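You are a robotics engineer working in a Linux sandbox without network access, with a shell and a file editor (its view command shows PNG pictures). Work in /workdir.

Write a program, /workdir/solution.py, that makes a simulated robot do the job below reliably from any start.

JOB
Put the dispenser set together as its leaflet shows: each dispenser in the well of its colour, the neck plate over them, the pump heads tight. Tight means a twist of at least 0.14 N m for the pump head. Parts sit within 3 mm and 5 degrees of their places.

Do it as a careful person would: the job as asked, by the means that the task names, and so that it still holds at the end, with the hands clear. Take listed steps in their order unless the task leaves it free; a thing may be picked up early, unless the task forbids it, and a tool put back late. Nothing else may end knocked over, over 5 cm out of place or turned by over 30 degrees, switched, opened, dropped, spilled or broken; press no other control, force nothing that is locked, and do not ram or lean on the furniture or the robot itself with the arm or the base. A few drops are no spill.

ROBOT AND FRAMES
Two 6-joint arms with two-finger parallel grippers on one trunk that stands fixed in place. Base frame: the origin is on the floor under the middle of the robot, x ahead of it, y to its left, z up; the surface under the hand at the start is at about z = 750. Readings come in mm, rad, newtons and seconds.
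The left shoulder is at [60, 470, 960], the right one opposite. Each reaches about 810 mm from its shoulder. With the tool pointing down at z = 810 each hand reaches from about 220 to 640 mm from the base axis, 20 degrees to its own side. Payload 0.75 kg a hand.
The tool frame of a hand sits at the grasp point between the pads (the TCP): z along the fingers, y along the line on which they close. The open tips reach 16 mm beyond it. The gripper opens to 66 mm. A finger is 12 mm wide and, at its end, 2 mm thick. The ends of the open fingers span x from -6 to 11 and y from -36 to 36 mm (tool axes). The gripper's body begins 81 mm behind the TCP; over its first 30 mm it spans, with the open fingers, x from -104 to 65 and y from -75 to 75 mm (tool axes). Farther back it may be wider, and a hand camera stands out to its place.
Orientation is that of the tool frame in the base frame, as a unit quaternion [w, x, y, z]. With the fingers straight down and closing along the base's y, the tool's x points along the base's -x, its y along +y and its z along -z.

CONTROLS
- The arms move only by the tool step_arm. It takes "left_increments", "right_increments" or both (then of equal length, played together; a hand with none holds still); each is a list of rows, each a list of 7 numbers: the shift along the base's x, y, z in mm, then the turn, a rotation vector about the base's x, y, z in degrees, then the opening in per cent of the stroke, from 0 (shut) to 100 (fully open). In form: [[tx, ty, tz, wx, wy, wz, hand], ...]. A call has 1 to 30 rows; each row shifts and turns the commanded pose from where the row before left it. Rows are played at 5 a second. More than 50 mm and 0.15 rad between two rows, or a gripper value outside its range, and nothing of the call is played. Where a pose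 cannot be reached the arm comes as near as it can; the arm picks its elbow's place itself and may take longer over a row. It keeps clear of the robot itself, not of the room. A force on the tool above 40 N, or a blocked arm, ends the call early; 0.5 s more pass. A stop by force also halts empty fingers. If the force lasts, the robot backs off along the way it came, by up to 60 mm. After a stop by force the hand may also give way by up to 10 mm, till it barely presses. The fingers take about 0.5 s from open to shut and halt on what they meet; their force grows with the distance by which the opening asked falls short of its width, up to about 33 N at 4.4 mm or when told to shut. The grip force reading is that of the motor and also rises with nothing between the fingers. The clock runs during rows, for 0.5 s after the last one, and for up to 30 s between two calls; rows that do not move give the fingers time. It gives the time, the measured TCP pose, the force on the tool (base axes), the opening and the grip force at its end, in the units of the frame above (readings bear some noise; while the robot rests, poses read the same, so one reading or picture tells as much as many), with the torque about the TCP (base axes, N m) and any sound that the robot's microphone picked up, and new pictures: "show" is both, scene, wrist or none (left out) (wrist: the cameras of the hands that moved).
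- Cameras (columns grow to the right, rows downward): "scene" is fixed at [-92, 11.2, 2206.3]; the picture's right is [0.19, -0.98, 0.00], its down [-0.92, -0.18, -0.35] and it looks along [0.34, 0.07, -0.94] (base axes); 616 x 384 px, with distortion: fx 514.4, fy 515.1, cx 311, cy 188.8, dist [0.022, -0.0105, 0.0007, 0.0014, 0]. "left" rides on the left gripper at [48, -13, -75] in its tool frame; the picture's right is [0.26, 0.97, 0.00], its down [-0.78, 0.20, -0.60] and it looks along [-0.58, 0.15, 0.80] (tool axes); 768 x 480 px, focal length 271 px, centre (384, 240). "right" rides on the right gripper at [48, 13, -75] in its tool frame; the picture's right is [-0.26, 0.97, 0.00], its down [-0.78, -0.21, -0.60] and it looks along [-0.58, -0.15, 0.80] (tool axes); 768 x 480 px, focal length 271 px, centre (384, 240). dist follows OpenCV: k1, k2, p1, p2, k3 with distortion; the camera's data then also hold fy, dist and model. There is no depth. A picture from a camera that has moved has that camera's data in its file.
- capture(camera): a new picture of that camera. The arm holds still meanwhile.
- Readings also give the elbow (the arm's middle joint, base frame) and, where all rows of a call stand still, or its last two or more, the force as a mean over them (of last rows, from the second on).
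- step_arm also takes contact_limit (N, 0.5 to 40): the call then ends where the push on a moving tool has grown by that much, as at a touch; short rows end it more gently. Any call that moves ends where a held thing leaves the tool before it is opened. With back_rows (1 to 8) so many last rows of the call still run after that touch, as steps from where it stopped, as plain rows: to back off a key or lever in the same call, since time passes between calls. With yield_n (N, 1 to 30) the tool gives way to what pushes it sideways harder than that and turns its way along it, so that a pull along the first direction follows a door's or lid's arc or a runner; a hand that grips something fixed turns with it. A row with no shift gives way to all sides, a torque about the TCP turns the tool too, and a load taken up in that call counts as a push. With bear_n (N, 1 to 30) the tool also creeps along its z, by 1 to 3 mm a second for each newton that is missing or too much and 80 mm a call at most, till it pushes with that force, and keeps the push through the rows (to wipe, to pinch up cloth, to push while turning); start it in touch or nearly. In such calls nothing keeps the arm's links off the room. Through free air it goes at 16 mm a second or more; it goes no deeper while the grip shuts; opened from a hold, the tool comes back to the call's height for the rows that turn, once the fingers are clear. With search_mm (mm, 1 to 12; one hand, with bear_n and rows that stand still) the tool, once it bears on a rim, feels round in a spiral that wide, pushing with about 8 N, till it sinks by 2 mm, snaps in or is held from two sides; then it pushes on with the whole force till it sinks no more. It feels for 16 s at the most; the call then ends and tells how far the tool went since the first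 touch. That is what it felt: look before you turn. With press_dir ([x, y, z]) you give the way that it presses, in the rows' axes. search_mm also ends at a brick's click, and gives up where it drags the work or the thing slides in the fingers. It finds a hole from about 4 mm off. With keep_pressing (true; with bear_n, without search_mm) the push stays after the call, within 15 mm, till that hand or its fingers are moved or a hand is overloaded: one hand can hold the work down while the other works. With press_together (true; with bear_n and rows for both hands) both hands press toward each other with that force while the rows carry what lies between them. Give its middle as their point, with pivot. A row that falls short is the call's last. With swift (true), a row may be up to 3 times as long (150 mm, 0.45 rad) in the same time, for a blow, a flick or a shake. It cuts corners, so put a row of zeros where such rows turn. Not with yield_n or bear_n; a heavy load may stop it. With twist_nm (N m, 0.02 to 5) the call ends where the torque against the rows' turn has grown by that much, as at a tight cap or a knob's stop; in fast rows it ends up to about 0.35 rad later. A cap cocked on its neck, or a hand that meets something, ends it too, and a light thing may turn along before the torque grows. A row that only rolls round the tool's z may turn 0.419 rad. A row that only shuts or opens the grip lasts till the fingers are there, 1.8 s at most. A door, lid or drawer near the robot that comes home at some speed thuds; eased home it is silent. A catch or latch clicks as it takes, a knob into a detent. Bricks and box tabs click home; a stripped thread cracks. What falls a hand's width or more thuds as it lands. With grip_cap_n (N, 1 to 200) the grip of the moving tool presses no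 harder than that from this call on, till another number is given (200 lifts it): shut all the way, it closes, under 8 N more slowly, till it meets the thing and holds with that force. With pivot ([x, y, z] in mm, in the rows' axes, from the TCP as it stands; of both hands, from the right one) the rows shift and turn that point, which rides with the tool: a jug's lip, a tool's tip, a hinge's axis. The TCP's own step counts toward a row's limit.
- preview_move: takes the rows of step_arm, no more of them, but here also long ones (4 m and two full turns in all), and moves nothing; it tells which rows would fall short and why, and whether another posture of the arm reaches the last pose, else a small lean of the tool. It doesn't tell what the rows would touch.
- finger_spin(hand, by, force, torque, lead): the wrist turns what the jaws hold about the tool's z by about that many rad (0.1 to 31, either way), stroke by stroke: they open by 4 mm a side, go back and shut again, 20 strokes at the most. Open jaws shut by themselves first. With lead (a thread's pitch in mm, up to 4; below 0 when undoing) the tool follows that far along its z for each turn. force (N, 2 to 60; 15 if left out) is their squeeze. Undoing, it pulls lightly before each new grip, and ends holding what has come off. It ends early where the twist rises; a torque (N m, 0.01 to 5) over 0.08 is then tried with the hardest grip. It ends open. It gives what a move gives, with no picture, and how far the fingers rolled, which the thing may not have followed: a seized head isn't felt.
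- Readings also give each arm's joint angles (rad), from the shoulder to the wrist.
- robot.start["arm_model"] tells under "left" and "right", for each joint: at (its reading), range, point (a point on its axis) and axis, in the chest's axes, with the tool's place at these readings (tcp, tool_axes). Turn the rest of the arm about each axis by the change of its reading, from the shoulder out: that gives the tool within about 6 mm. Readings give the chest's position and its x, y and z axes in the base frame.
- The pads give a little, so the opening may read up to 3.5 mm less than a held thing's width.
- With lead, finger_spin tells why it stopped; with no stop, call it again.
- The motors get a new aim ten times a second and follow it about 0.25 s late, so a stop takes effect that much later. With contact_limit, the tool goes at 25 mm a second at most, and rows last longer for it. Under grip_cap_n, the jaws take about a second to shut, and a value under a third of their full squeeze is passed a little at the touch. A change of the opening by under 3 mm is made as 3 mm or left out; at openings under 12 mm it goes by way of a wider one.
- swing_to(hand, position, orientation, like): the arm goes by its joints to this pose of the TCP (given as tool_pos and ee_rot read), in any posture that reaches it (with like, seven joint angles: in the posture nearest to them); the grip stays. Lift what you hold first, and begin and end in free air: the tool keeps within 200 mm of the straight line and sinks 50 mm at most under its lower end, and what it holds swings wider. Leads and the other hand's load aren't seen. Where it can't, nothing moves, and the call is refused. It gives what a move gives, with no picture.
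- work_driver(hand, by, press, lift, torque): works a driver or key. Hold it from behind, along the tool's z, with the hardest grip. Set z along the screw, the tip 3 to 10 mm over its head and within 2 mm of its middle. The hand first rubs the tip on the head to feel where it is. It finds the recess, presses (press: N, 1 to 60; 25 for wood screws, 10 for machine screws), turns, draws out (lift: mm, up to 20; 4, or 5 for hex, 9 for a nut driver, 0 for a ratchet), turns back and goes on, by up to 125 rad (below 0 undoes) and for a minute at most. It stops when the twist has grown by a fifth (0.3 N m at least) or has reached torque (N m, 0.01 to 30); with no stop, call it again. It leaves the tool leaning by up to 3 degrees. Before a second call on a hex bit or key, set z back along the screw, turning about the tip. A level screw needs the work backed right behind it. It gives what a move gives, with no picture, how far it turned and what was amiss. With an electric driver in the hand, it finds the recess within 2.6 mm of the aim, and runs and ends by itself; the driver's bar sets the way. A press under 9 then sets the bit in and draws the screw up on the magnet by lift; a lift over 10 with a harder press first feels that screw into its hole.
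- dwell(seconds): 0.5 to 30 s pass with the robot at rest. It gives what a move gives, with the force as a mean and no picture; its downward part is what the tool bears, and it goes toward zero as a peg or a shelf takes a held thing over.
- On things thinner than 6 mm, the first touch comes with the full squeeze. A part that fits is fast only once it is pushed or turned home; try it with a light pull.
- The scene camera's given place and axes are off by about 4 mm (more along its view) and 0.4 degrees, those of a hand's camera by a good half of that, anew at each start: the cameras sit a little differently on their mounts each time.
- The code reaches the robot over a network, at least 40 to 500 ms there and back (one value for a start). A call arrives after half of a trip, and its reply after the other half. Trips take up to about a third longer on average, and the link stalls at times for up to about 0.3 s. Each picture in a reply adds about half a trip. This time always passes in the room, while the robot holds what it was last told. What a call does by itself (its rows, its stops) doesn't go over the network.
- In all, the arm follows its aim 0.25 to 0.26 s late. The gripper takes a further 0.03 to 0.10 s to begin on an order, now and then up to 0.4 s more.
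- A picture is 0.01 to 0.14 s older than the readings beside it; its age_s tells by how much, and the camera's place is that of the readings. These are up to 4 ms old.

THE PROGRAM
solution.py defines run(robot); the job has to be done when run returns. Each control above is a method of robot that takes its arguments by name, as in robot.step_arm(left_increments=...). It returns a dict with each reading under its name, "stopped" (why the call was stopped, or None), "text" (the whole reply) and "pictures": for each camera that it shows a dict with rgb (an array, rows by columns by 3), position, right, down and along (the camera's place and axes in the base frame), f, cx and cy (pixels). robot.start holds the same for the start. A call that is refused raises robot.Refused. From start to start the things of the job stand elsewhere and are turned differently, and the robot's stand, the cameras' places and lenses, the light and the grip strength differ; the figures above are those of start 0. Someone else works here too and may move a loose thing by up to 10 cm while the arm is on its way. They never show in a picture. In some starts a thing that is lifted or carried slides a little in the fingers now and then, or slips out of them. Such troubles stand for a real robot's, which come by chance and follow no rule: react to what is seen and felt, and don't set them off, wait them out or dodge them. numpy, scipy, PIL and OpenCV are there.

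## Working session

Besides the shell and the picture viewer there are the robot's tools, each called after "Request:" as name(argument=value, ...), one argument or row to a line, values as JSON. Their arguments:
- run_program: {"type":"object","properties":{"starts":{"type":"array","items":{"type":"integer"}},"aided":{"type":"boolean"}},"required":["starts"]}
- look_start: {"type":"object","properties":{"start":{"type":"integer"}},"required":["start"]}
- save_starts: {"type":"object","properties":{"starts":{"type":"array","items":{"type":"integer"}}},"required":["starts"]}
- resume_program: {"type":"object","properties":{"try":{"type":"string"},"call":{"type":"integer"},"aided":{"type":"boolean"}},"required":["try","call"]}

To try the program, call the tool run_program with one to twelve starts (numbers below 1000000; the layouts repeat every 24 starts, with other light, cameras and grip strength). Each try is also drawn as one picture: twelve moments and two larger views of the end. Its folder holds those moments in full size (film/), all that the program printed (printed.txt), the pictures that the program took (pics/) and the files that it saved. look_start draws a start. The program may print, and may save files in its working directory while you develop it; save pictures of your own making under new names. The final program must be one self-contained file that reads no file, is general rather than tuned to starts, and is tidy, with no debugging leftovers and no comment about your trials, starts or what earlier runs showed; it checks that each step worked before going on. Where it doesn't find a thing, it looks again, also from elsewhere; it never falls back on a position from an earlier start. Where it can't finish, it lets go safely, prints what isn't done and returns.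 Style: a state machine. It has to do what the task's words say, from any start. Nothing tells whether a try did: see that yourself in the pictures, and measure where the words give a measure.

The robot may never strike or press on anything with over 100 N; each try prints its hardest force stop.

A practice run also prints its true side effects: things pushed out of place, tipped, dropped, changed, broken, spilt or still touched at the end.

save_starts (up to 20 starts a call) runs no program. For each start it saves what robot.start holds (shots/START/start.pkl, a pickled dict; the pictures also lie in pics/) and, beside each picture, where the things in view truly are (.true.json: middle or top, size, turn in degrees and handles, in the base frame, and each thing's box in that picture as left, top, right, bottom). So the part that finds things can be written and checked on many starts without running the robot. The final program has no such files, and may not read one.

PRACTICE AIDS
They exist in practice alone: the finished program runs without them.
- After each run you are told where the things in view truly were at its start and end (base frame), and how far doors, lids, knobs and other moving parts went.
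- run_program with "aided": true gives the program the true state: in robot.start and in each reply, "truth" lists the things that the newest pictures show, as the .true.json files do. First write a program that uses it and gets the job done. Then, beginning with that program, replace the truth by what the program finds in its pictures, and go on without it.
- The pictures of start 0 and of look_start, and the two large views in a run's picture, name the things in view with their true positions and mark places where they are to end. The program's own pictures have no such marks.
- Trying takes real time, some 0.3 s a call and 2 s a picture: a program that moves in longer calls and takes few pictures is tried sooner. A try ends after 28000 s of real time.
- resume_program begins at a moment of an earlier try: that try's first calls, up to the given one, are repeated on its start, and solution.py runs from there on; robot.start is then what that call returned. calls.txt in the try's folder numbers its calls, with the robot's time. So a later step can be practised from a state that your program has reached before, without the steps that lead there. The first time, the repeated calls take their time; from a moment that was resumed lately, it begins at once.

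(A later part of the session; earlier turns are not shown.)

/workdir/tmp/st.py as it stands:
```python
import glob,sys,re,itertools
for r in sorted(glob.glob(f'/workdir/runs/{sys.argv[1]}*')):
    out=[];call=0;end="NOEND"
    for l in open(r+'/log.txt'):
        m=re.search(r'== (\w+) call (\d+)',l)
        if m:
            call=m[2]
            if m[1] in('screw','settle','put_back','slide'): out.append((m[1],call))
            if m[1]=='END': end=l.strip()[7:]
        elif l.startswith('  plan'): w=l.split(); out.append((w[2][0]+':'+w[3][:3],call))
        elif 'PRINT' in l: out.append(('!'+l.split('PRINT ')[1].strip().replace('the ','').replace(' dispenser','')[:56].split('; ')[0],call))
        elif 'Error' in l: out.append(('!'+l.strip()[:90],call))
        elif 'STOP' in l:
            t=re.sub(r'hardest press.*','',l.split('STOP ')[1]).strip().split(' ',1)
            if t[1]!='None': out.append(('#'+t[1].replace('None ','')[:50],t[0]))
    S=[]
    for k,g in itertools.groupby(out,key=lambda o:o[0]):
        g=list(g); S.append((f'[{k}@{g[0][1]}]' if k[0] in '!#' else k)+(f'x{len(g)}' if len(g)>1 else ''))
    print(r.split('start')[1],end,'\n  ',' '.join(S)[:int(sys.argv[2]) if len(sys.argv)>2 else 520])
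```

Request:
run_program(
  starts=[170,193,195,197,200,201,202,207,208,211,212,214],
  aided=true,
)

```text
start 170: the program ran to its end; ended at 1699 s after 1071 calls; force stops 0; side effects: none; picture: runs/037_start170/film.png
truly, at the start (base frame, mm): dispenser caddy middle [395.0, 105.0, 779.0], turned -103.0 degrees; shampoo dispenser middle [404.0, 243.0, 814.0], turned 35.0 degrees; shower gel dispenser middle [269.0, 244.0, 814.0], turned -91.0 degrees; body lotion dispenser middle [280.0, 357.0, 772.0], turned -20.0 degrees; neck plate middle [264.0, 85.0, 762.0], turned 75.0 degrees; pump head middle [276.0, -127.0, 771.0], turned -92.0 degrees; pump head middle [427.0, -52.0, 770.0], turned -3.0 degrees; pump head middle [347.0, -71.0, 770.0], turned -36.0 degrees; work board middle [347.0, 47.0, 785.0], turned -91.0 degrees; white box middle [612.0, -100.0, 825.0], turned -93.0 degrees; blue towel middle [337.0, -362.0, 771.0], its own corners [[343.0, -317.0, 753.0], [411.0, -429.0, 753.0], [342.0, -480.0, 758.0], [234.0, -277.0, 754.0]], 29% lying open; dispenser set leaflet middle [526.0, 559.0, 883.0], turned -90.0 degrees
truly, at the end (base frame, mm): dispenser caddy middle [395.0, 104.0, 779.0], turned -103.0 degrees; shampoo dispenser middle [408.0, 161.0, 822.0], turned 166.0 degrees; shower gel dispenser middle [395.0, 104.0, 822.0], turned -105.0 degrees; body lotion dispenser middle [382.0, 48.0, 822.0], turned -104.0 degrees; neck plate middle [396.0, 105.0, 858.0], turned -103.0 degrees; pump head middle [408.0, 156.0, 857.0], turned -6.0 degrees; pump head middle [398.0, 108.0, 857.0], turned 148.0 degrees; pump head middle [385.0, 52.0, 857.0], turned 149.0 degrees; blue towel middle [337.0, -362.0,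 771.0], its own corners [[343.0, -317.0, 753.0], [411.0, -429.0, 753.0], [342.0, -480.0, 758.0], [234.0, -277.0, 754.0]], 29% lying open; yellow t-shirt middle [323.0, 624.0, 784.0], its own corners (two of the hem, then the upper outer ends) [[227.0, 592.0, 753.0], [319.0, 589.0, 751.0], [392.0, 552.0, 754.0], [289.0, 719.0, 751.0]], the middle of its top edge [418.0, 664.0, 761.0], 23% lying open; dispenser set leaflet middle [526.0, 559.0, 883.0], turned -90.0 degrees

start 193: the program ran to its end; ended at 1856 s after 1124 calls; force stops 0; side effects: none; picture: runs/037_start193/film.png
truly, at the start (base frame, mm): dispenser caddy middle [499.0, 27.0, 779.0], turned -105.0 degrees; shampoo dispenser middle [458.0, 405.0, 806.0], turned 174.0 degrees; shower gel dispenser middle [449.0, 200.0, 814.0], turned -176.0 degrees; body lotion dispenser middle [357.0, 340.0, 814.0], turned 35.0 degrees; neck plate middle [327.0, 77.0, 761.0], turned -81.0 degrees; pump head middle [378.0, -172.0, 764.0], turned -109.0 degrees; pump head middle [529.0, 154.0, 774.0], turned 154.0 degrees; pump head middle [501.0, -137.0, 774.0], turned 65.0 degrees; work board middle [452.0, 100.0, 785.0], turned -90.0 degrees; blue towel middle [437.0, -312.0, 771.0], its own corners [[443.0, -267.0, 753.0], [511.0, -379.0, 753.0], [442.0, -430.0, 758.0], [334.0, -227.0, 754.0]], 29% lying open; white box middle [712.0, -50.0, 825.0], turned -93.0 degrees
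truly, at the end (base frame, mm): dispenser caddy middle [383.0, 35.0, 779.0], turned -89.0 degrees; shampoo dispenser middle [382.0, 93.0, 822.0], turned 180.0 degrees; shower gel dispenser middle [383.0, 35.0, 822.0], turned 91.0 degrees; body lotion dispenser middle [385.0, -23.0, 822.0], turned 0.0 degrees; neck plate middle [383.0, 35.0, 858.0], turned -88.0 degrees; pump head middle [380.0, -24.0, 857.0], turned -77.0 degrees; pump head middle [383.0, 39.0, 857.0], turned 171.0 degrees; pump head middle [385.0, 90.0, 857.0], turned 46.0 degrees; blue towel middle [437.0, -312.0, 771.0], its own corners [[443.0, -267.0, 753.0], [511.0, -379.0, 753.0], [442.0, -430.0, 758.0], [334.0, -227.0, 754.0]], 29% lying open; yellow t-shirt middle [423.0, 674.0, 784.0], its own corners (two of the hem, then the upper outer ends) [[327.0, 642.0, 753.0], [419.0, 639.0, 751.0], [492.0, 602.0, 754.0], [389.0, 769.0, 751.0]], the middle of its top edge [518.0, 714.0, 761.0], 23% lying open

start 195: the program ran to its end; ended at 2172 s after 1337 calls; force stops 0; side effects: none; picture: runs/037_start195/film.png
truly, at the start (base frame, mm): dispenser caddy middle [534.0, 69.0, 779.0], turned -91.0 degrees; shampoo dispenser middle [587.0, 257.0, 814.0], turned -17.0 degrees; shower gel dispenser middle [444.0, 183.0, 814.0], turned -155.0 degrees; body lotion dispenser middle [505.0, 310.0, 814.0], turned -105.0 degrees; neck plate middle [454.0, 46.0, 762.0], turned 94.0 degrees; pump head middle [513.0, -103.0, 775.0], turned -146.0 degrees; pump head middle [368.0, -6.0, 770.0], turned 60.0 degrees; pump head middle [566.0, -71.0, 774.0], turned 64.0 degrees; work board middle [489.0, 70.0, 785.0], turned -91.0 degrees; blue towel middle [487.0, -312.0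, 771.0], its own corners [[493.0, -267.0, 753.0], [561.0, -379.0, 753.0], [492.0, -430.0, 758.0], [384.0, -227.0, 754.0]], 29% lying open
truly, at the end (base frame, mm): dispenser caddy middle [427.0, 132.0, 779.0], turned -79.0 degrees; shampoo dispenser middle [417.0, 189.0, 822.0], turned -81.0 degrees; shower gel dispenser middle [427.0, 133.0, 822.0], turned -169.0 degrees; body lotion dispenser middle [438.0, 75.0, 822.0], turned 10.0 degrees; neck plate middle [427.0, 133.0, 858.0], turned 101.0 degrees; pump head middle [434.0, 76.0, 857.0], turned -102.0 degrees; pump head middle [429.0, 137.0, 857.0], turned 156.0 degrees; pump head middle [418.0, 185.0, 857.0], turned 20.0 degrees; blue towel middle [487.0, -312.0, 771.0], its own corners [[493.0, -267.0, 753.0], [561.0, -379.0, 753.0], [492.0, -430.0, 758.0], [384.0, -227.0, 754.0]], 29% lying open; yellow t-shirt middle [473.0, 674.0, 784.0], its own corners (two of the hem, then the upper outer ends) [[377.0, 642.0, 753.0], [469.0, 639.0, 751.0], [542.0, 602.0, 754.0], [439.0, 769.0, 751.0]], the middle of its top edge [568.0, 714.0, 761.0], 23% lying open

start 197: the program ran to its end; ended at 1877 s after 1113 calls; force stops 0; side effects: none; picture: runs/037_start197/film.png
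truly, at the start (base frame, mm): dispenser caddy middle [387.0, -34.0, 779.0], turned -103.0 degrees; shampoo dispenser middle [307.0, 115.0, 814.0], turned 89.0 degrees; shower gel dispenser middle [435.0, 108.0, 814.0], turned -132.0 degrees; body lotion dispenser middle [413.0, 207.0, 814.0], turned 162.0 degrees; neck plate middle [242.0, 18.0, 762.0], turned -90.0 degrees; pump head middle [285.0, -96.0, 770.0], turned -3.0 degrees; pump head middle [283.0, 14.0, 769.0], turned -5.0 degrees; pump head middle [436.0, -260.0, 767.0], turned 40.0 degrees; work board middle [352.0, 0.0, 785.0], turned -90.0 degrees; blue towel middle [337.0, -412.0, 771.0], its own corners [[343.0, -367.0, 753.0], [411.0, -479.0, 753.0], [342.0, -530.0, 758.0], [234.0, -327.0, 754.0]], 29% lying open
truly, at the end (base frame, mm): dispenser caddy middle [386.0, -34.0, 779.0], turned -103.0 degrees; shampoo dispenser middle [399.0, 23.0, 822.0], turned 166.0 degrees; shower gel dispenser middle [387.0, -33.0, 822.0], turned 77.0 degrees; body lotion dispenser middle [373.0, -90.0, 822.0], turned 76.0 degrees; neck plate middle [386.0, -34.0, 858.0], turned -103.0 degrees; pump head middle [376.0, -86.0, 857.0], turned 144.0 degrees; pump head middle [388.0, -29.0, 857.0], turned 169.0 degrees; pump head middle [401.0, 19.0, 857.0], turned 29.0 degrees; blue towel middle [337.0, -412.0, 771.0], its own corners [[343.0, -367.0, 753.0], [411.0, -479.0, 753.0], [342.0, -530.0, 758.0], [234.0, -327.0, 754.0]], 29% lying open; yellow t-shirt middle [323.0, 574.0, 784.0], its own corners (two of the hem, then the upper outer ends) [[227.0, 542.0, 753.0], [319.0, 539.0, 751.0], [392.0, 502.0, 754.0], [289.0, 669.0, 751.0]], the middle of its top edge [418.0, 614.0, 761.0], 23% lying open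; dispenser set leaflet middle [535.0, 485.0, 883.0], turned -90.0 degrees

start 200: the program ran to its end; ended at 3539 s after 1040 calls; force stops 0; side effects: none; picture: runs/037_start200/film.png
truly, at the start (base frame, mm): dispenser caddy middle [430.0, -44.0, 779.0], turned -91.0 degrees; shampoo dispenser middle [437.0, 89.0, 814.0], turned 93.0 degrees; shower gel dispenser middle [567.0, 59.0, 772.0], turned -44.0 degrees; body lotion dispenser middle [359.0, 151.0, 814.0], turned 148.0 degrees; neck plate middle [306.0, 1.0, 762.0], turned 100.0 degrees; pump head middle [330.0, -266.0, 814.0], turned 169.0 degrees; pump head middle [381.0, -201.0, 774.0], turned 61.0 degrees; pump head middle [369.0, -66.0, 770.0], turned -3.0 degrees; work board middle [385.0, -43.0, 785.0], turned -91.0 degrees; blue towel middle [387.0, -462.0, 771.0], its own corners [[393.0, -417.0, 753.0], [461.0, -529.0, 753.0], [392.0, -580.0, 758.0], [284.0, -377.0, 754.0]], 29% lying open; white box middle [662.0, -200.0, 825.0], turned -93.0 degrees
truly, at the end (base frame, mm): dispenser caddy middle [332.0, 20.0, 787.0], turned -54.0 degrees; shampoo dispenser middle [261.0, 39.0, 785.0], turned 35.0 degrees; shower gel dispenser middle [295.0, -8.0, 785.0], turned 127.0 degrees; body lotion dispenser middle [331.0, -52.0, 788.0], turned 127.0 degrees; neck plate middle [260.0, -33.0, 784.0], turned 127.0 degrees; pump head middle [330.0, -266.0, 814.0], turned 169.0 degrees; pump head middle [381.0, -201.0, 775.0], turned 62.0 degrees; pump head middle [369.0, -89.0, 769.0], turned 55.0 degrees; yellow t-shirt middle [373.0, 524.0, 784.0], its own corners (two of the hem, then the upper outer ends) [[277.0, 492.0, 753.0], [369.0, 489.0, 751.0],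 [442.0, 452.0, 754.0], [339.0, 619.0, 751.0]], the middle of its top edge [468.0, 564.0, 761.0], 23% lying open; blue towel middle [387.0, -462.0, 771.0], its own corners [[393.0, -417.0, 753.0], [461.0, -529.0, 753.0], [392.0, -580.0, 758.0], [284.0, -377.0, 754.0]], 29% lying open; dispenser set leaflet middle [587.0, 456.0, 883.0], turned -92.0 degrees; work board middle [385.0, -43.0, 785.0], turned -91.0 degrees

start 201: the program ran to its end; ended at 1768 s after 1105 calls; force stops 0; side effects: none; picture: runs/037_start201/film.png
truly, at the start (base frame, mm): dispenser caddy middle [418.0, 69.0, 779.0], turned 79.0 degrees; shampoo dispenser middle [507.0, 285.0, 814.0], turned -7.0 degrees; shower gel dispenser middle [361.0, 360.0, 772.0], turned 74.0 degrees; body lotion dispenser middle [358.0, 237.0, 814.0], turned -27.0 degrees; neck plate middle [332.0, -65.0, 762.0], turned 0.0 degrees; pump head middle [321.0, -88.0, 784.0], turned -110.0 degrees; pump head middle [401.0, -123.0, 771.0], turned -109.0 degrees; pump head middle [349.0, -229.0, 762.0], turned -115.0 degrees; work board middle [402.0, 50.0, 785.0], turned -90.0 degrees; blue towel middle [387.0, -362.0, 771.0], its own corners [[393.0, -317.0, 753.0], [461.0, -429.0, 753.0], [392.0, -480.0, 758.0], [284.0, -277.0, 754.0]], 29% lying open; white box middle [662.0, -100.0, 825.0], turned -93.0 degrees
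truly, at the end (base frame, mm): dispenser caddy middle [347.0, 98.0, 779.0], turned 73.0 degrees; shampoo dispenser middle [329.0, 42.0, 822.0], turned 161.0 degrees; shower gel dispenser middle [346.0, 98.0, 822.0], turned 162.0 degrees; body lotion dispenser middle [364.0, 153.0, 822.0], turned 161.0 degrees; neck plate middle [347.0, 97.0, 858.0], turned 73.0 degrees; pump head middle [351.0, 96.0, 857.0], turned 72.0 degrees; pump head middle [365.0, 149.0, 857.0], turned 12.0 degrees; pump head middle [325.0, 41.0, 857.0], turned -67.0 degrees; blue towel middle [387.0, -362.0, 771.0], its own corners [[393.0, -317.0, 753.0], [461.0, -429.0, 753.0], [392.0, -480.0, 758.0], [283.0, -277.0, 754.0]], 29% lying open; yellow t-shirt middle [373.0, 624.0, 784.0], its own corners (two of the hem, then the upper outer ends) [[277.0, 592.0, 753.0], [369.0, 589.0, 751.0], [442.0, 552.0, 754.0], [339.0, 719.0, 751.0]], the middle of its top edge [468.0, 664.0, 761.0], 23% lying open; dispenser set leaflet middle [584.0, 561.0, 883.0], turned -89.0 degrees

start 202: the program ran to its end; ended at 2052 s after 1204 calls; force stops 0; side effects: none; picture: runs/037_start202/film.png
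truly, at the start (base frame, mm): dispenser caddy middle [407.0, 159.0, 779.0], turned 34.0 degrees; shampoo dispenser middle [588.0, 289.0, 772.0], turned -88.0 degrees; shower gel dispenser middle [296.0, 349.0, 814.0], turned 78.0 degrees; body lotion dispenser middle [405.0, 317.0, 814.0], turned 82.0 degrees; neck plate middle [407.0, -43.0, 762.0], turned -14.0 degrees; pump head middle [274.0, -51.0, 769.0], turned -142.0 degrees; pump head middle [320.0, 12.0, 770.0], turned -161.0 degrees; pump head middle [432.0, -172.0, 765.0], turned -97.0 degrees; work board middle [402.0, 100.0, 785.0], turned -90.0 degrees; white box middle [662.0, -50.0, 825.0], turned -93.0 degrees; blue towel middle [387.0, -312.0, 771.0], its own corners [[393.0, -267.0, 753.0], [461.0, -379.0, 753.0], [392.0, -430.0, 758.0], [284.0, -227.0, 754.0]], 29% lying open; dispenser set leaflet middle [575.0, 594.0, 883.0], turned -90.0 degrees; yellow t-shirt middle [373.0, 674.0, 784.0], its own corners (two of the hem, then the upper outer ends) [[277.0, 642.0, 753.0], [369.0, 639.0, 751.0], [442.0, 602.0, 754.0], [339.0, 769.0, 751.0]], the middle of its top edge [468.0, 714.0, 761.0], 23% lying open
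truly, at the end (base frame, mm): dispenser caddy middle [406.0, 159.0, 779.0], turned 33.0 degrees; shampoo dispenser middle [358.0, 127.0, 822.0], turned -57.0 degrees; shower gel dispenser middle [407.0, 158.0, 822.0], turned -147.0 degrees; body lotion dispenser middle [455.0, 191.0, 822.0], turned -148.0 degrees; neck plate middle [408.0, 159.0, 858.0], turned 34.0 degrees; pump head middle [459.0, 190.0, 857.0], turned 84.0 degrees; pump head middle [409.0, 154.0, 857.0], turned 27.0 degrees; pump head middle [354.0, 127.0, 857.0], turned -92.0 degrees; blue towel middle [387.0, -312.0, 771.0], its own corners [[393.0, -267.0, 753.0], [461.0, -379.0, 753.0], [392.0, -430.0, 758.0], [284.0, -227.0, 754.0]], 29% lying open; yellow t-shirt middle [373.0, 674.0, 784.0], its own corners (two of the hem, then the upper outer ends) [[277.0, 642.0, 753.0], [369.0, 639.0, 751.0], [442.0, 602.0, 754.0], [339.0, 769.0, 751.0]], the middle of its top edge [468.0, 714.0, 761.0], 23% lying open; dispenser set leaflet middle [575.0, 594.0, 883.0], turned -90.0 degrees

start 207: the program ran to its end; ended at 3528 s after 1600 calls; force stops 0; side effects: none; picture: runs/037_start207/film.png
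truly, at the start (base frame, mm): dispenser caddy middle [424.0, 36.0, 779.0], turned 86.0 degrees; shampoo dispenser middle [242.0, 178.0, 814.0], turned 151.0 degrees; shower gel dispenser middle [293.0, 271.0, 814.0], turned -12.0 degrees; body lotion dispenser middle [477.0, 303.0, 812.0], turned -45.0 degrees; neck plate middle [272.0, 23.0, 762.0], turned 99.0 degrees; pump head middle [299.0, -87.0, 770.0], turned -106.0 degrees; pump head middle [284.0, 97.0, 779.0], turned -2.0 degrees; pump head middle [294.0, 21.0, 777.0], turned 16.0 degrees; work board middle [335.0, 82.0, 785.0], turned -91.0 degrees; dispenser set leaflet middle [531.0, 584.0, 883.0], turned -88.0 degrees; white box middle [612.0, -50.0, 825.0], turned -93.0 degrees; blue towel middle [337.0, -312.0, 771.0], its own corners [[343.0, -267.0, 753.0], [411.0, -379.0, 753.0], [342.0, -430.0, 758.0], [234.0, -227.0, 754.0]], 29% lying open; yellow t-shirt middle [323.0, 674.0, 784.0], its own corners (two of the hem, then the upper outer ends) [[227.0, 642.0, 753.0], [319.0, 639.0, 751.0], [392.0, 602.0, 754.0], [289.0, 769.0, 751.0]], the middle of its top edge [418.0, 714.0, 761.0], 23% lying open
truly, at the end (base frame, mm): dispenser caddy middle [382.0, 75.0, 779.0], turned 90.0 degrees; shampoo dispenser middle [382.0, 17.0, 822.0], turned -1.0 degrees; shower gel dispenser middle [382.0, 74.0, 822.0], turned 90.0 degrees; body lotion dispenser middle [382.0, 133.0, 822.0], turned 179.0 degrees; neck plate middle [382.0, 76.0, 858.0], turned 91.0 degrees; pump head middle [382.0, 22.0, 857.0], turned 180.0 degrees; pump head middle [381.0, 79.0, 857.0], turned -175.0 degrees; pump head middle [386.0, 131.0, 857.0], turned 67.0 degrees; blue towel middle [337.0, -312.0, 771.0],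 its own corners [[343.0, -267.0, 753.0], [411.0, -379.0, 753.0], [342.0, -430.0, 758.0], [234.0, -227.0, 754.0]], 29% lying open; dispenser set leaflet middle [531.0, 584.0, 883.0], turned -88.0 degrees; yellow t-shirt middle [323.0, 674.0, 784.0], its own corners (two of the hem, then the upper outer ends) [[227.0, 642.0, 753.0], [319.0, 639.0, 751.0], [392.0, 602.0, 754.0], [289.0, 769.0, 751.0]], the middle of its top edge [418.0, 714.0, 761.0], 23% lying open

start 208: the program ran to its end; ended at 2308 s after 1143 calls; force stops 0; side effects: none; picture: runs/037_start208/film.png
truly, at the start (base frame, mm): dispenser caddy middle [534.0, 82.0, 779.0], turned -89.0 degrees; shampoo dispenser middle [505.0, 208.0, 814.0], turned 177.0 degrees; shower gel dispenser middle [420.0, 203.0, 814.0], turned -60.0 degrees; body lotion dispenser middle [598.0, 282.0, 814.0], turned 162.0 degrees; neck plate middle [415.0, -7.0, 762.0], turned -47.0 degrees; pump head middle [425.0, 91.0, 770.0], turned -52.0 degrees; pump head middle [495.0, -191.0, 762.0], turned -104.0 degrees; pump head middle [496.0, -51.0, 784.0], turned -64.0 degrees; work board middle [489.0, 81.0, 785.0], turned -89.0 degrees; blue towel middle [487.0, -312.0, 771.0], its own corners [[493.0, -267.0, 753.0], [561.0, -379.0, 753.0], [492.0, -430.0, 758.0], [384.0, -227.0, 754.0]], 29% lying open
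truly, at the end (base frame, mm): dispenser caddy middle [456.0, 213.0, 779.0], turned -48.0 degrees; shampoo dispenser middle [418.0, 257.0, 822.0], turned -140.0 degrees; shower gel dispenser middle [456.0, 214.0, 822.0], turned -138.0 degrees; body lotion dispenser middle [495.0, 170.0, 822.0], turned -139.0 degrees; neck plate middle [456.0, 213.0, 858.0], turned -48.0 degrees; pump head middle [456.0, 219.0, 857.0], turned -174.0 degrees; pump head middle [415.0, 261.0, 857.0], turned -150.0 degrees; pump head middle [498.0, 173.0, 857.0], turned 126.0 degrees; blue towel middle [487.0, -311.0, 771.0], its own corners [[493.0, -267.0, 753.0], [561.0, -379.0, 753.0], [492.0, -430.0, 758.0], [384.0, -227.0, 754.0]], 29% lying open

start 211: the program did not end by itself; ended at 1601 s after 995 calls; force stops 0; side effects: disp pump2 is still touched; picture: runs/037_start211/film.png
truly, at the start (base frame, mm): dispenser caddy middle [423.0, 72.0, 779.0], turned -96.0 degrees; shampoo dispenser middle [505.0, 199.0, 814.0], turned -48.0 degrees; shower gel dispenser middle [339.0, 214.0, 814.0], turned 76.0 degrees; body lotion dispenser middle [413.0, 294.0, 814.0], turned 88.0 degrees; neck plate middle [310.0, 74.0, 762.0], turned -113.0 degrees; pump head middle [358.0, -23.0, 775.0], turned -73.0 degrees; pump head middle [288.0, -182.0, 770.0], turned -150.0 degrees; pump head middle [476.0, -108.0, 773.0], turned 74.0 degrees; work board middle [402.0, 50.0, 785.0], turned -90.0 degrees; white box middle [662.0, -100.0, 825.0], turned -93.0 degrees; blue towel middle [387.0, -362.0, 771.0], its own corners [[393.0, -317.0, 753.0], [461.0, -429.0, 753.0], [392.0, -480.0, 758.0], [284.0, -277.0, 754.0]], 29% lying open
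truly, at the end (base frame, mm): dispenser caddy middle [407.0, 118.0, 779.0], turned -80.0 degrees; shampoo dispenser middle [398.0, 175.0, 822.0], turned -170.0 degrees; shower gel dispenser middle [407.0, 117.0, 822.0], turned -81.0 degrees; body lotion dispenser middle [417.0, 60.0, 822.0], turned 9.0 degrees; neck plate middle [408.0, 117.0, 858.0], turned 100.0 degrees; pump head middle [409.0, 122.0, 857.0], turned 154.0 degrees; pump head middle [417.0, 65.0, 857.0], turned 176.0 degrees; pump head middle [398.0, 179.0, 884.0], turned -168.0 degrees; work board middle [402.0, 50.0, 785.0], turned -90.0 degrees; dispenser set leaflet middle [585.0, 535.0, 883.0], turned -90.0 degrees; white box middle [662.0, -100.0, 825.0], turned -93.0 degrees; thick USB cable middle [770.0, 116.0, 759.0]; yellow t-shirt middle [373.0, 624.0, 784.0], its own corners (two of the hem, then the upper outer ends) [[277.0, 592.0, 753.0], [369.0, 589.0, 751.0], [442.0, 552.0, 754.0], [339.0, 719.0, 751.0]], the middle of its top edge [468.0, 664.0, 761.0], 23% lying open

start 212: the program ran to its end; ended at 2259 s after 1147 calls; force stops 0; side effects: none; picture: runs/037_start212/film.png
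truly, at the start (base frame, mm): dispenser caddy middle [491.0, -11.0, 779.0], turned -89.0 degrees; shampoo dispenser middle [622.0, 145.0, 772.0], turned 84.0 degrees; shower gel dispenser middle [379.0, 103.0, 814.0], turned -61.0 degrees; body lotion dispenser middle [487.0, 135.0, 814.0], turned 122.0 degrees; neck plate middle [323.0, -51.0, 761.0], turned 98.0 degrees; pump head middle [408.0, 11.0, 770.0], turned -174.0 degrees; pump head middle [427.0, -242.0, 813.0], turned -124.0 degrees; pump head middle [445.0, -136.0, 773.0], turned -32.0 degrees; work board middle [446.0, -12.0, 785.0], turned -89.0 degrees
truly, at the end (base frame, mm): dispenser caddy middle [423.0, 138.0, 779.0], turned -21.0 degrees; shampoo dispenser middle [369.0, 159.0, 822.0], turned 157.0 degrees; shower gel dispenser middle [424.0, 137.0, 822.0], turned -111.0 degrees; body lotion dispenser middle [478.0, 117.0, 822.0], turned 158.0 degrees; neck plate middle [424.0, 137.0, 858.0], turned -21.0 degrees; pump head middle [428.0, 135.0, 857.0], turned 57.0 degrees; pump head middle [373.0, 155.0, 857.0], turned 44.0 degrees; pump head middle [481.0, 114.0, 857.0], turned 50.0 degrees; blue towel middle [437.0, -412.0, 771.0], its own corners [[443.0, -367.0, 753.0], [511.0, -479.0, 753.0], [442.0, -530.0, 758.0], [334.0, -327.0, 754.0]], 29% lying open; yellow t-shirt middle [423.0, 574.0, 784.0], its own corners (two of the hem, then the upper outer ends) [[327.0, 542.0, 753.0], [419.0, 539.0, 751.0], [492.0, 502.0, 754.0], [389.0, 669.0, 751.0]], the middle of its top edge [518.0, 614.0, 761.0], 23% lying open; dispenser set leaflet middle [626.0, 487.0, 883.0], turned -90.0 degrees

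start 214: the program ran to its end; ended at 2039 s after 1124 calls; force stops 0; side effects: none; picture: runs/037_start214/film.png
truly, at the start (base frame, mm): dispenser caddy middle [397.0, 100.0, 779.0], turned -90.0 degrees; shampoo dispenser middle [345.0, 345.0, 814.0], turned 147.0 degrees; shower gel dispenser middle [537.0, 249.0, 772.0], turned 111.0 degrees; body lotion dispenser middle [309.0, 259.0, 814.0], turned 151.0 degrees; neck plate middle [248.0, 99.0, 762.0], turned -108.0 degrees; pump head middle [424.0, -173.0, 761.0], turned -104.0 degrees; pump head middle [252.0, 90.0, 782.0], turned -35.0 degrees; pump head middle [444.0, -52.0, 770.0], turned -105.0 degrees; work board middle [352.0, 100.0, 785.0], turned -90.0 degrees; dispenser set leaflet middle [534.0, 579.0, 883.0], turned -90.0 degrees; yellow t-shirt middle [323.0, 674.0, 784.0], its own corners (two of the hem, then the upper outer ends) [[227.0, 642.0, 753.0], [319.0, 639.0, 751.0], [392.0, 602.0, 754.0], [289.0, 769.0, 751.0]], the middle of its top edge [418.0, 714.0, 761.0], 23% lying open; white box middle [612.0, -50.0, 825.0], turned -93.0 degrees; blue towel middle [337.0, -312.0, 771.0], its own corners [[343.0, -267.0, 753.0], [411.0, -379.0, 753.0], [342.0, -430.0, 758.0], [234.0, -227.0, 754.0]], 29% lying open
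truly, at the end (base frame, mm): dispenser caddy middle [330.0, 117.0, 779.0], turned -94.0 degrees; shampoo dispenser middle [334.0, 175.0, 822.0], turned -95.0 degrees; shower gel dispenser middle [331.0, 117.0, 822.0], turned 86.0 degrees; body lotion dispenser middle [327.0, 59.0, 822.0], turned -4.0 degrees; neck plate middle [331.0, 117.0, 858.0], turned -93.0 degrees; pump head middle [327.0, 63.0, 857.0], turned 177.0 degrees; pump head middle [330.0, 121.0, 857.0], turned -172.0 degrees; pump head middle [334.0, 170.0, 857.0], turned 0.0 degrees; blue towel middle [337.0, -312.0, 771.0], its own corners [[343.0, -267.0, 753.0], [411.0, -379.0, 753.0], [342.0, -430.0, 758.0], [234.0, -227.0, 754.0]], 29% lying open; dispenser set leaflet middle [534.0, 579.0, 883.0], turned -90.0 degrees; yellow t-shirt middle [323.0, 674.0, 784.0], its own corners (two of the hem, then the upper outer ends) [[227.0, 642.0, 753.0], [319.0, 639.0, 751.0], [392.0, 602.0, 754.0], [289.0, 769.0, 751.0]], the middle of its top edge [418.0, 714.0, 761.0], 23% lying open
```

```bash
cd /workdir; python3 tmp/st.py 037 700; tail -4 runs/037_start211/log.txt | cut -c1-200; cat runs/037_start211/printed.txt | tail -5; dmesg 2>/dev/null | tail -5 | cut -c1-250
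```

```text
170 call 1071 sim 1699.3 real 2526 cpu 107 
   l:pur l:ora l:tea l:nec [!PICK: fingers did not close on neck plate@297] l:nec r:pum screw r:pum screw l:pumx2 screw [!The set is put together.@1059]
193 call 1124 sim 1856.3 real 2726 cpu 106 
   l:pur l:ora l:tea r:nec r:cad slide l:pum screw r:pum screw r:pum [!RELEASE: pump head is not where it was@823] l:pum screw [!The set is put together.@1110]
195 call 1337 sim 2172.0 real 3006 cpu 125 
   l:pur l:ora [#stopped in row 3 (left hand): the held thing left @218] [!LIFT: left arm was stopped: stopped in row 3 (left hand)@215] put_back l:ora l:tea l:nec l:cad slide r:pum screw r:pum [#stopped in row 1 (right hand): the held thing left@729] [!PICK: right arm was stopped: stopped in row 1 (right han@710] r:pumx3 screw r:pum l:pum screw [!The set is put together.@1321]
197 call 1113 sim 1876.8 real 2678 cpu 109 
   l:pur l:ora l:tea l:pum r:nec l:pum screw r:pum screw r:pum [!RELEASE: pump head is not where it was@842] l:pum screw [!The set is put together.@1102]
200 call 1039 sim 3538.5 real 4353 cpu 1010 
   r:pur l:tea l:ora [#stopped in row 15 (left hand): the held thing left@252] [!CARRY: left arm was stopped: stopped in row 15 (left han@249] l:ora r:nec l:cad slide [!SLIDE: row 1 steps farther than a row can@428] [!RECOVER: a pose is out of reach@441] [!LOOK_AGAIN: a caddy was not found@442]x8 [!Not done: a teal is not in its place@1038]
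201 call 1105 sim 1768.1 real 2607 cpu 120 
   l:ora l:tea l:pur l:pum r:nec l:cad slide l:pum screw r:pumx2 screw l:pumx2 screw [!The set is put together.@1093]
202 call 1204 sim 2051.6 real 2773 cpu 124 
   l:tea slide l:tea r:tea [!PICK: teal is not where it was@206] r:tea l:pur l:ora l:tea l:pum l:nec l:pum screw r:pum screw l:pumx2 screw [!The set is put together.@1193]
207 call 1600 sim 3528.2 real 4266 cpu 231 
   l:tea l:ora l:pur l:pumx3 l:nec l:pum [!PICK: pump head is not where it was@482] l:pum l:cad slide l:pum screw l:pum [!PICK: pump head is not where it was@829] l:pumx2 screw l:pum [!PICK: pump head is not where it was@1139] l:pum [#stopped in row 3 (left hand): the held thing left @1210] [!LIFT: left arm was stopped: stopped in row 3 (left hand)@1208] l:pum [!RELEASE: pump head is not where it was@1306] l:pum screw [!The set is put together.@1589]
208 call 1143 sim 2308.2 real 3290 cpu 155 
   l:pur l:ora l:tea l:pum put_back l:nec l:cad slide l:pum screw r:pum screw r:pum l:pum screw [!The set is put together.@1130]
211 NOEND 
   l:pur l:ora l:tea l:nec l:cad [!PICK: no free way for arm@335] l:cad slide l:pum r:pum screw r:pum l:pum screw r:pumx2
212 call 1147 sim 2258.5 real 3130 cpu 144 
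   [!SURVEY: a pump head was not found@0] l:pur l:ora l:teax2 r:nec l:cad slide l:pum screw r:pum screw r:pum l:pum screw [!The set is put together.@1134]
214 call 1124 sim 2038.7 real 2867 cpu 132 
   l:orax2 l:pur l:tea l:pum l:nec [#stopped in row 5 (left hand): the held thing left @375] [!CARRY: left arm was stopped: stopped in row 5 (left hand@374] l:nec l:pum screw r:pum screw l:cad slide l:pum screw [!The set is put together.@1113]
   glide r 1mm to [388.5 174.3 951.4] calls 0 left 0.9 dF [0. 0. 0.] o27.8 #986
   fit measure_hold pump head n2 q0.68 d[-1.5 -0.7  0.1][1.4 0.8 0. ] err[-3.4 -1.2 -0.1] tilt 1.3/1 z938.0
   fit sight_seat neck n2 q0.79 d[0.1 0.1 0. ][-0.  0.  0.] 
   glide r 8mm to [389.9 175.4 943.3] calls 3 left 1.3 dF [1.7 5.3 0. ] o27.8 #991
```

```bash
cd /workdir && ls && wc -l src/*.py && cat mk.sh && cat src/b_kin.py
```

```text
__pycache__
bak
dev
mk.sh
pics
runs
shots
solution.py
src
start0
tmp
   114 src/a_geom.py
    83 src/b_kin.py
   337 src/c_shapes.py
    83 src/d_view.py
   129 src/e_cal.py
    66 src/f_terrain.py
   148 src/g_find.py
   106 src/g_fit.py
   119 src/h_room.py
   295 src/i_arm.py
   277 src/j_eyes.py
   274 src/k_plan.py
   269 src/l_job.py
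  2300 total
#!/bin/sh
# dev build; "./mk.sh final" gives the plain program
cd /workdir
if [ "$1" = final ]; then cat src/*.py | grep -v '# DEV' > solution.py; else cat src/*.py dev/wrap.py "$@" > solution.py; fi
python3 -m py_compile solution.py
# -------------------------------------------------------------- kinematics
# Joints: base turn, shoulder, elbow, forearm roll, wrist bend, tool roll.

SIDES = ("left", "right")
SIGN = {"left": 1, "right": -1}
SHOULDER = {side: np.array([60.0, 470.0 * SIGN[side], 960.0]) for side in SIDES}
UPPER_ARM, FOREARM, HAND = np.array([59.55, 0.0, 300.0]), 300.0, 199.7
LOWEST = np.array([-3.05, -1.81, 0.42, -3.05, 0.25, -3.05])
HIGHEST = np.array([3.05, 1.22, 3.10, 3.05, 2.19, 3.05])
SAG = np.array([0, 1.3, 1.6, 0, 0, 0])  # how far the joints hang below their aims, in units of their friction
FULL_OPENING = 66.0
DOWN = np.diag([-1.0, 1.0, -1.0])


def chain(side, q):
    """The tool's pose, and a point on each joint's axis and its direction."""
    q = np.moveaxis(np.asarray(q, float), -1, 0)
    base = spin(2, q[0])
    upper = base @ spin(1, q[1])
    fore = upper @ spin(1, q[2])
    rolled = fore @ spin(2, q[3])
    tool = rolled @ spin(1, q[4]) @ spin(2, q[5])
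    elbow = SHOULDER[side] + upper @ UPPER_ARM
    wrist = elbow + FOREARM * fore[..., 2]
    shoulder = np.broadcast_to(SHOULDER[side], elbow.shape)
    points = np.stack([shoulder, shoulder, elbow, wrist, wrist, wrist], -2)
    axes = np.stack([base[..., 2], base[..., 1], base[..., 1],
                     fore[..., 2], rolled[..., 1], tool[..., 2]], -2)
    return pose(wrist + HAND * tool[..., 2], tool), points, axes


def forward(side, q):
    return chain(side, q)[0]


def jacobian(side, q, point=(0, 0, 0)):
    """How a point of the tool shifts, and how the tool turns, with each joint."""
    tool, points, axes = chain(side, q)
    return np.c_[np.cross(axes, apply(tool, point) - points), axes].T


def friction(side, q):
    """How far each joint's aim leads it while it moves."""
    return np.array([2.3, 0.032 * stretch(side, backed(forward(side, q), 110)[:3, 3]), 6.5, 3, 2.7, 2]).clip(2) / 1000


def inverse(side, t):
    """Joint angles for tool poses, with the elbow up and the wrist bent down."""
    wrist = t[..., :3, 3] - HAND * t[..., :3, 2] - SHOULDER[side]
    upper, offset = norm(UPPER_ARM), np.arctan2(UPPER_ARM[0], UPPER_ARM[2])
    cosine = (np.sum(wrist ** 2, -1) - upper ** 2 - FOREARM ** 2) / (2 * upper * FOREARM)
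    bend = np.arccos(np.clip(cosine, -1, 1))
    q1 = heading(wrist)
    q2 = (np.arctan2(norm(wrist[..., :2], axis=-1), wrist[..., 2]) - offset
          - np.arctan2(FOREARM * np.sin(bend), upper + FOREARM * np.cos(bend)))
    q3 = bend + offset
    m = np.swapaxes(spin(2, q1) @ spin(1, q2 + q3), -1, -2) @ t[..., :3, :3]
    return np.stack([q1, q2, q3, np.arctan2(m[..., 1, 2], m[..., 0, 2]),
                     np.arccos(np.clip(m[..., 2, 2], -1, 1)),
                     np.arctan2(m[..., 2, 1], -m[..., 2, 0])], -1)


def leeway(q):
    """How far joints stay from their limits, the wrist from the base, the hand
    from the forearm, and the elbow from sticking out beside the robot."""
    lean = q[..., 1]
    elbow = UPPER_ARM[0] * np.cos(lean) + UPPER_ARM[2] * np.sin(lean)
    wrist = elbow + FOREARM * np.sin(lean + q[..., 2])
    return np.min([np.minimum(q - LOWEST, HIGHEST - q).min(-1), (wrist - 70) / FOREARM,
                   np.maximum(1.8 - q[..., 4], 2.3 - abs(q[..., 5])),
                   (125 + elbow * abs(np.sin(q[..., 0]))) / FOREARM], 0)


def stretch(side, points):
    """The level distance of points from a shoulder."""
    return norm((points - SHOULDER[side])[..., :2], axis=-1)


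def slack(side, t):
    """The leeway of tool poses; it is negative out of reach."""
    return leeway(inverse(side, t))
```

```bash
cd /workdir && cat src/i_arm.py
```

```text
# ---------------------------------------------------------------- the arms

TOUCH, STRAIN = 4.0, 25.0  # N against a motion: that bear out a contact, and that end it in any case
PATIENCE = 8.0  # how far the aim may run on ahead of a hand that is held back
CARE = np.array([1, 1, 0.45, 45, 45, 45])  # how much the errors of a pose count
APPROACH = 50.0  # how far behind a grasp the straight approach begins
RELEASE = 12.0  # how much wider the fingers open to let go


class Setback(Exception):
    """A step did not work out, so that the robot has to look and think again."""


class Arm:
    """Moves one arm in the room's true frame, and keeps its readings.

    A joint sticks till its aim leads it by its friction; lead tells, from -1
    to 1, how much of that dead band each joint's aim has taken up. The bias is
    what the last picture showed to be left of the tool's error in this posture.
    """

    def __init__(self, robot, side, calibration, room):
        self.robot, self.side, self.calibration, self.room = robot, side, calibration, room
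        self.note(robot.start)
        self.lead, self.aimed, self.bias, self.asked_opening = np.zeros(6), np.zeros(6), pose(), FULL_OPENING
        self.other = self.load = self.hold = self.mount = None
        self.claims, self.goal = [], self.read
        self.random = np.random.default_rng(SIDES.index(side))

    def note(self, reply):
        def get(key):
            return np.array(reply[f"{self.side}_{key}"], float)

        joints = np.delete(get("joint angles"), 2)
        joints[[0, 3, 5]] *= -SIGN[self.side]
        self.read = pose(get("tool_pos"), forward(self.side, joints)[:3, :3])
        self.force, self.torque, self.opening = get("contact_force"), get("ft_torque"), float(get("opening"))

    @property
    def tool(self):
        return self.bias @ self.calibration.true_tool(self.side, self.read)

    @property
    def joints(self):
        return inverse(self.side, self.tool)

    def bodies(self):
        return arm_bodies(self.side, self.tool, self.opening)

    def balls(self):
        load = [carried(self.hold, self.load.balls)] if self.load else []
        return np.vstack([hand_balls(self.opening), *load])

    def obstacles(self):
        """The parts, and the other arm both where it is and where it is about to go."""
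        claimed = [body for tool in self.other.claims for body in arm_bodies(self.other.side, tool, FULL_OPENING)]
        return self.room.known(self.load) + self.other.bodies() + claimed

    def view(self, picture):
        view = View(self.side, picture, self.read, self.opening, self.other.bodies(), self.calibration)
        self.mount = view.mount
        return view

    def look(self):
        """A new view, lined up with the known things in it."""
        view = self.view(self.robot.capture(camera=self.side)["pictures"][self.side])
        if self.room.surveyed:
            loads, origin = [arm.load for arm in (self, self.other) if arm.load], pose(apply(self.tool, 60 * Z))
            scene = Group(self.room.known(*loads), origin)
            if fit(scene, [view], loads, freedom(1.5, 0.25)) > FAIR:
                self.bias = origin @ inv(scene.pose)
            view.locate(self.calibration, self.bias)
        return view

    def play(self, changes):
        """Plays rows that change the joints' aims, each counted from now."""
        before = inverse(self.side, self.read)
        aim = before + (self.lead - SAG) * friction(self.side, before)
        rows = [[*step[:3], *step[3:] / DEG, 100 * self.asked_opening / FULL_OPENING]
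                for step in itertools.starmap(gap, itertools.pairwise(forward(self.side, [aim, *(aim + changes)])))]
        for start in range(0, len(rows), 30):
            reply = self.robot.step_arm(**{self.side + "_increments": np.array(rows[start:start + 30]).tolist()})
            self.note(reply)
            if self.load:
                self.load.pose = self.tool @ self.hold
            if reply["stopped"]:
                self.lead = SAG.clip(0, 1)
                raise Setback(f"the {self.side} arm was stopped: {reply['stopped']}")
        moved, self.aimed = inverse(self.side, self.read) - before, self.aimed + changes[-1]
        self.lead = np.where(moved * np.sign(changes[-1]) > 0.012, np.sign(moved),
                             np.clip(self.lead + (changes[-1] - moved) / friction(self.side, before), -1, 1))

    def grip(self, opening):
        self.asked_opening = min(opening, FULL_OPENING)
        self.play(np.zeros((3, 6)))

    def take_up(self, change):
        """Most of the dead band that the joints' aims have to cross to make a change."""
        band = friction(self.side, self.joints)
        return 0.8 * band * (np.sign(change) - self.lead) * np.clip(abs(change) / 0.004 - 0.5, 0, 1)

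    def miss(self, tool):
        """The weighted error, at the load's lower end if there is one, and how the joints change it."""
        tip = apply(self.hold, self.load.TIP * Z) if self.load else np.zeros(3)
        error = gap(self.tool @ pose(tip), tool @ pose(tip))
        return CARE * error, CARE[:, None] * jacobian(self.side, self.joints, tip)

    def way_to(self, tool):
        """The joints' change to a pose nearby; the jerky shoulder and elbow are not stirred for a trifle."""
        change, rates = inverse(self.side, tool) - self.joints, self.miss(tool)[1]
        jerks, ways = 0.8 - 0.4 * np.sign(change) * self.lead, []
        for spared in ([], [1], [2], [1, 2]):
            used = np.delete(np.arange(6), spared)
            way = np.zeros(6)
            way[used] = np.linalg.lstsq(rates[:, used], rates @ change)[0]
            ways.append((norm(rates @ (change - way)) - min(jerks[spared].sum(), 1.3), way))
        return min(ways, key=lambda item: item[0])[1]

    def glide(self, tool, stride=15.0, tolerance=1.1):
        """Goes straight to a pose, making up for the soft joints; gives the distance left.

        It ends early where the aim has run on while something holds the hand
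        back, and never stays pressing on that.
        """
        if slack(self.side, tool) < -0.03:
            raise Setback("a pose is out of reach")
        start = self.goal if norm(self.miss(self.goal)[0]) < 3 else self.tool
        way, strain, self.goal = gap(start, tool), np.zeros(6), tool
        count, done = int(size(way) / stride) + 1, 0
        for tries in range(-count - int(PATIENCE / stride), 10):
            if norm(self.miss(tool)[0]) < tolerance * (1 + 0.2 * max(tries - 1, 0)):
                break
            change = self.way_to(nudged(start, way * min((done + 1) / count, 1))) * (1 if done < count else 0.8)
            before, rates = self.joints, jacobian(self.side, self.joints)[:3]
            asked, rows = rates @ change, int(max(norm(rates @ change) / 7, abs(change).max() / 0.06)) + 1
            self.play(self.take_up(change) + np.outer(np.arange(1, rows + 1) / rows, change))
            missed = change - (self.joints - before)
            stuck = rates @ missed @ asked > 0.5 * asked @ asked
            strain, done = missed + strain * stuck, done + (not stuck)
            lag, push = rates @ strain @ unit(asked), -self.force @ unit(asked)
            if push > STRAIN or lag > PATIENCE * (1 if push > TOUCH else 2) * (2 if unit(asked)[2] > 0.3 else 1):
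                break
        lag = jacobian(self.side, self.joints)[:3] @ strain
        if norm(self.miss(tool)[0]) > tolerance and norm(lag) > (2 * PATIENCE if unit(lag)[2] > 0.3 else 3):
            self.play(-np.outer((0.5, 1), strain))
        return norm(gap(self.tool, tool)[:3])

    def drag(self, tool):
        """Draws something straight along against friction and then lets the joints unbend; gives the distance left."""
        start, relaxed, way = self.tool, self.aimed - self.joints, gap(self.tool, tool)
        count, done = int(size(way) / 10) + 1, 0
        for _ in range(count + 20):
            ahead = nudged(start, way * (done + 1) / count)
            ahead[2, 3] = max(tool[2, 3], self.tool[2, 3] - 1)
            change = inverse(self.side, ahead) - self.joints
            self.play(self.take_up(change) + np.outer((0.3, 0.7, 1), change))
            done += norm(gap(self.tool, ahead)[:2]) < 7
            bend = self.aimed - self.joints - relaxed
            if done == count or norm(self.force[:2]) > STRAIN or abs(bend[0]) > 0.15:
                break
        self.play(np.outer(np.linspace(0, -1, 9)[1:], bend))
        return norm(gap(self.tool, tool)[:2])

    def follow(self, postures):
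        """Swings through free air, straight in the joints from each posture to the next."""
        pace, self.bias = 0.6 if self.load else 1.0, pose()
        for posture in postures:
            start = self.joints
            change = posture - start
            bands = friction(self.side, start), friction(self.side, posture)
            change += (np.clip(change / 0.01, -0.8, 0.8) - SAG) * bands[1] - (self.lead - SAG) * bands[0]
            for count in itertools.count(2):
                shares = (1 - np.cos(np.linspace(0, np.pi, count + 1))) / 2
                path = forward(self.side, start + np.outer(shares, change))
                turns = rotvec(path[1:, :3, :3] @ path[:-1, :3, :3].transpose(0, 2, 1))
                if (norm(np.diff(path[:, :3, 3], axis=0), axis=1).max() < 45 * pace
                        and norm(turns, axis=1).max() < 0.14
                        and np.diff(shares).max() * abs(change).max() < 0.2):
                    break
            self.play(np.outer([*shares[1:], 1], change))
            if norm(gap(self.tool, forward(self.side, posture))[:3]) > 25:
                raise Setback("the arm did not get to the end of its way")

    def route(self, goal, margin=25.0):
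        """Postures that lead to the goal's through free air, or None."""
        start, balls, bodies = self.joints, self.balls(), self.obstacles()

        def free(a, b):
            count = int(np.sum(abs(b - a) * [600, 600, 450, 220, 220, 100]) / 25) + 2
            postures = a + np.outer(np.linspace(0, 1, count), b - a)
            if leeway(postures).min() < min(leeway(start), leeway(goal), 0.05):
                return False
            space = self.room.arm_space(self.side, postures, balls, bodies)
            ramp = np.arange(count) * 2.0
            return np.all(space >= np.minimum(margin, np.minimum(space[0] + ramp, space[-1] + ramp[::-1]) - 3))

        def raised(posture, share):
            lift = self.random.normal(0, 0.12, 6) - self.random.uniform(0, 1) * np.array([0, 0.6, 0.2, 0, 0, 0])
            return np.clip(posture + share * lift, LOWEST + 0.08, HIGHEST - 0.08)

        for attempt in range(80):
            stops = [[], [(start + goal) / 2], [start, goal]][attempt and 1 + attempt // 4 % 2]
            stops = [raised(stop, 0.2 + attempt / 70) for stop in stops]
            if stops and self.room.arm_space(self.side, np.array(stops), balls, bodies).min() < margin:
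                continue
            if all(itertools.starmap(free, itertools.pairwise([start, *stops, goal]))):
                return [*stops, goal]
        return None

    def roomy(self, tool):
        """The lowest pose over the given one from which the arm can swing freely."""
        inward = unit((SHOULDER[self.side] - tool[:3, 3]) * [1, 1, 0])
        tools = shifted(tool, [rise * (Z + lean * inward) for rise in range(0, 140, 15) for lean in (0, 0.25)])
        space = self.room.space(tools, self.balls(), self.obstacles())
        return tools[np.argmax(np.where(slack(self.side, tools) > 0.03, np.minimum(space, 25), -np.inf))]

    def withdraw(self):
        above = self.roomy(self.tool)
        if size(gap(self.tool, above)) > 1:
            self.glide(above, stride=25, tolerance=4)

    def travel(self, tool, tolerance=2.0):
        self.withdraw()
        above = self.roomy(tool)
        postures = slack(self.side, above) > 0 and self.route(inverse(self.side, above))
        if not postures:
            raise Setback("no free way for the arm")
        self.follow(postures)
        self.glide(above, tolerance=2 * tolerance)
        self.glide(tool, stride=20, tolerance=tolerance)

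    def park(self):
        rest = pose([270, 400 * SIGN[self.side], 1080], DOWN)
        if norm(gap(self.tool, rest)[:3]) > 60:
            self.travel(rest, tolerance=20)

    def pinch(self, part, width):
        self.grip(0)
        if not width - 4.5 < self.opening < width + 3:
            raise Setback(f"the fingers did not close on the {part.name}")

    def take(self, part, width):
        """Takes on a load, which slides to the middle between the fingers."""
        self.pinch(part, width)
        self.load, self.hold = part, inv(self.tool) @ part.pose
        self.hold[1, 3] = 0

    def holding(self):
        return self.load is not None and self.opening > 2

    def lift(self):
        """Raises the load clear of its place."""
        tools = [shifted(self.tool, rise * Z) for rise in (45, 25, 10, 0)]
        self.glide(max(tools, key=lambda tool: slack(self.side, tool) > 0), tolerance=4)
        self.withdraw()

    def let_go(self):
        """Opens the fingers a little, backs away along them and opens them wide."""
        self.load = None
        if self.asked_opening == 0:
            self.grip(self.opening + RELEASE)
        ways = [backed(self.tool, APPROACH), shifted(self.tool, 30 * Z), self.tool]
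        self.glide(max(ways, key=lambda tool: slack(self.side, tool) > 0), tolerance=4)
        self.withdraw()
        self.grip(FULL_OPENING)
        self.claims = []

    def jiggle(self, width):
        """Shoves what lies loose between the fingers a little to either side."""
        middle, reach = self.goal, (self.opening - width) / 2 + 2.6
        middle = shifted(middle, (self.tool - middle)[2, 3] * Z)
        for shift in (reach, -reach, 0):
            self.glide(middle @ pose(shift * Y), tolerance=1.3)

    def roll(self, turn):
        """Turns clockwise about the tool's axis, sinking with the thread; gives the twist against it."""
        self.goal = self.goal @ pose(turn * THREAD_PITCH / (2 * np.pi) * Z)
        change = 0.5 * self.way_to(self.goal) + turn * np.eye(6)[5]
        self.goal = self.goal @ pose(axes=spin(2, turn))
        self.play(np.outer(np.linspace(0, 1, int(abs(turn) / 0.125) + 2)[1:], change))
        return -self.torque @ self.read[:3, 2]

    def outlooks(self, target, near, far, lowest=45 * DEG, count=1200):
        """Reachable tool poses, with their eyes, that have the target above the fingers in the picture."""
        draw = self.random.uniform
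        rise, turn = np.arcsin(draw(np.sin(lowest), 1, count)), draw(-np.pi, np.pi, count)
        back = (spin(2, turn) @ spin(1, -rise))[..., 0]
        eyes = target + back * draw(near, far, (count, 1))
        ray = np.c_[draw(-0.25, 0.25, count), draw(-0.58, -0.48, count), np.ones(count)]
        axes = frame(-back, self.random.normal(size=(count, 3))) @ frame(ray, Y).transpose(0, 2, 1)
        tools = pose(eyes, axes) @ inv(self.calibration.true_mount(self.side, self.mount))
        keep = (slack(self.side, tools) > 0.1) & (abs(inverse(self.side, tools)[:, 3]) < 1.7)
        return tools[keep], eyes[keep]
```

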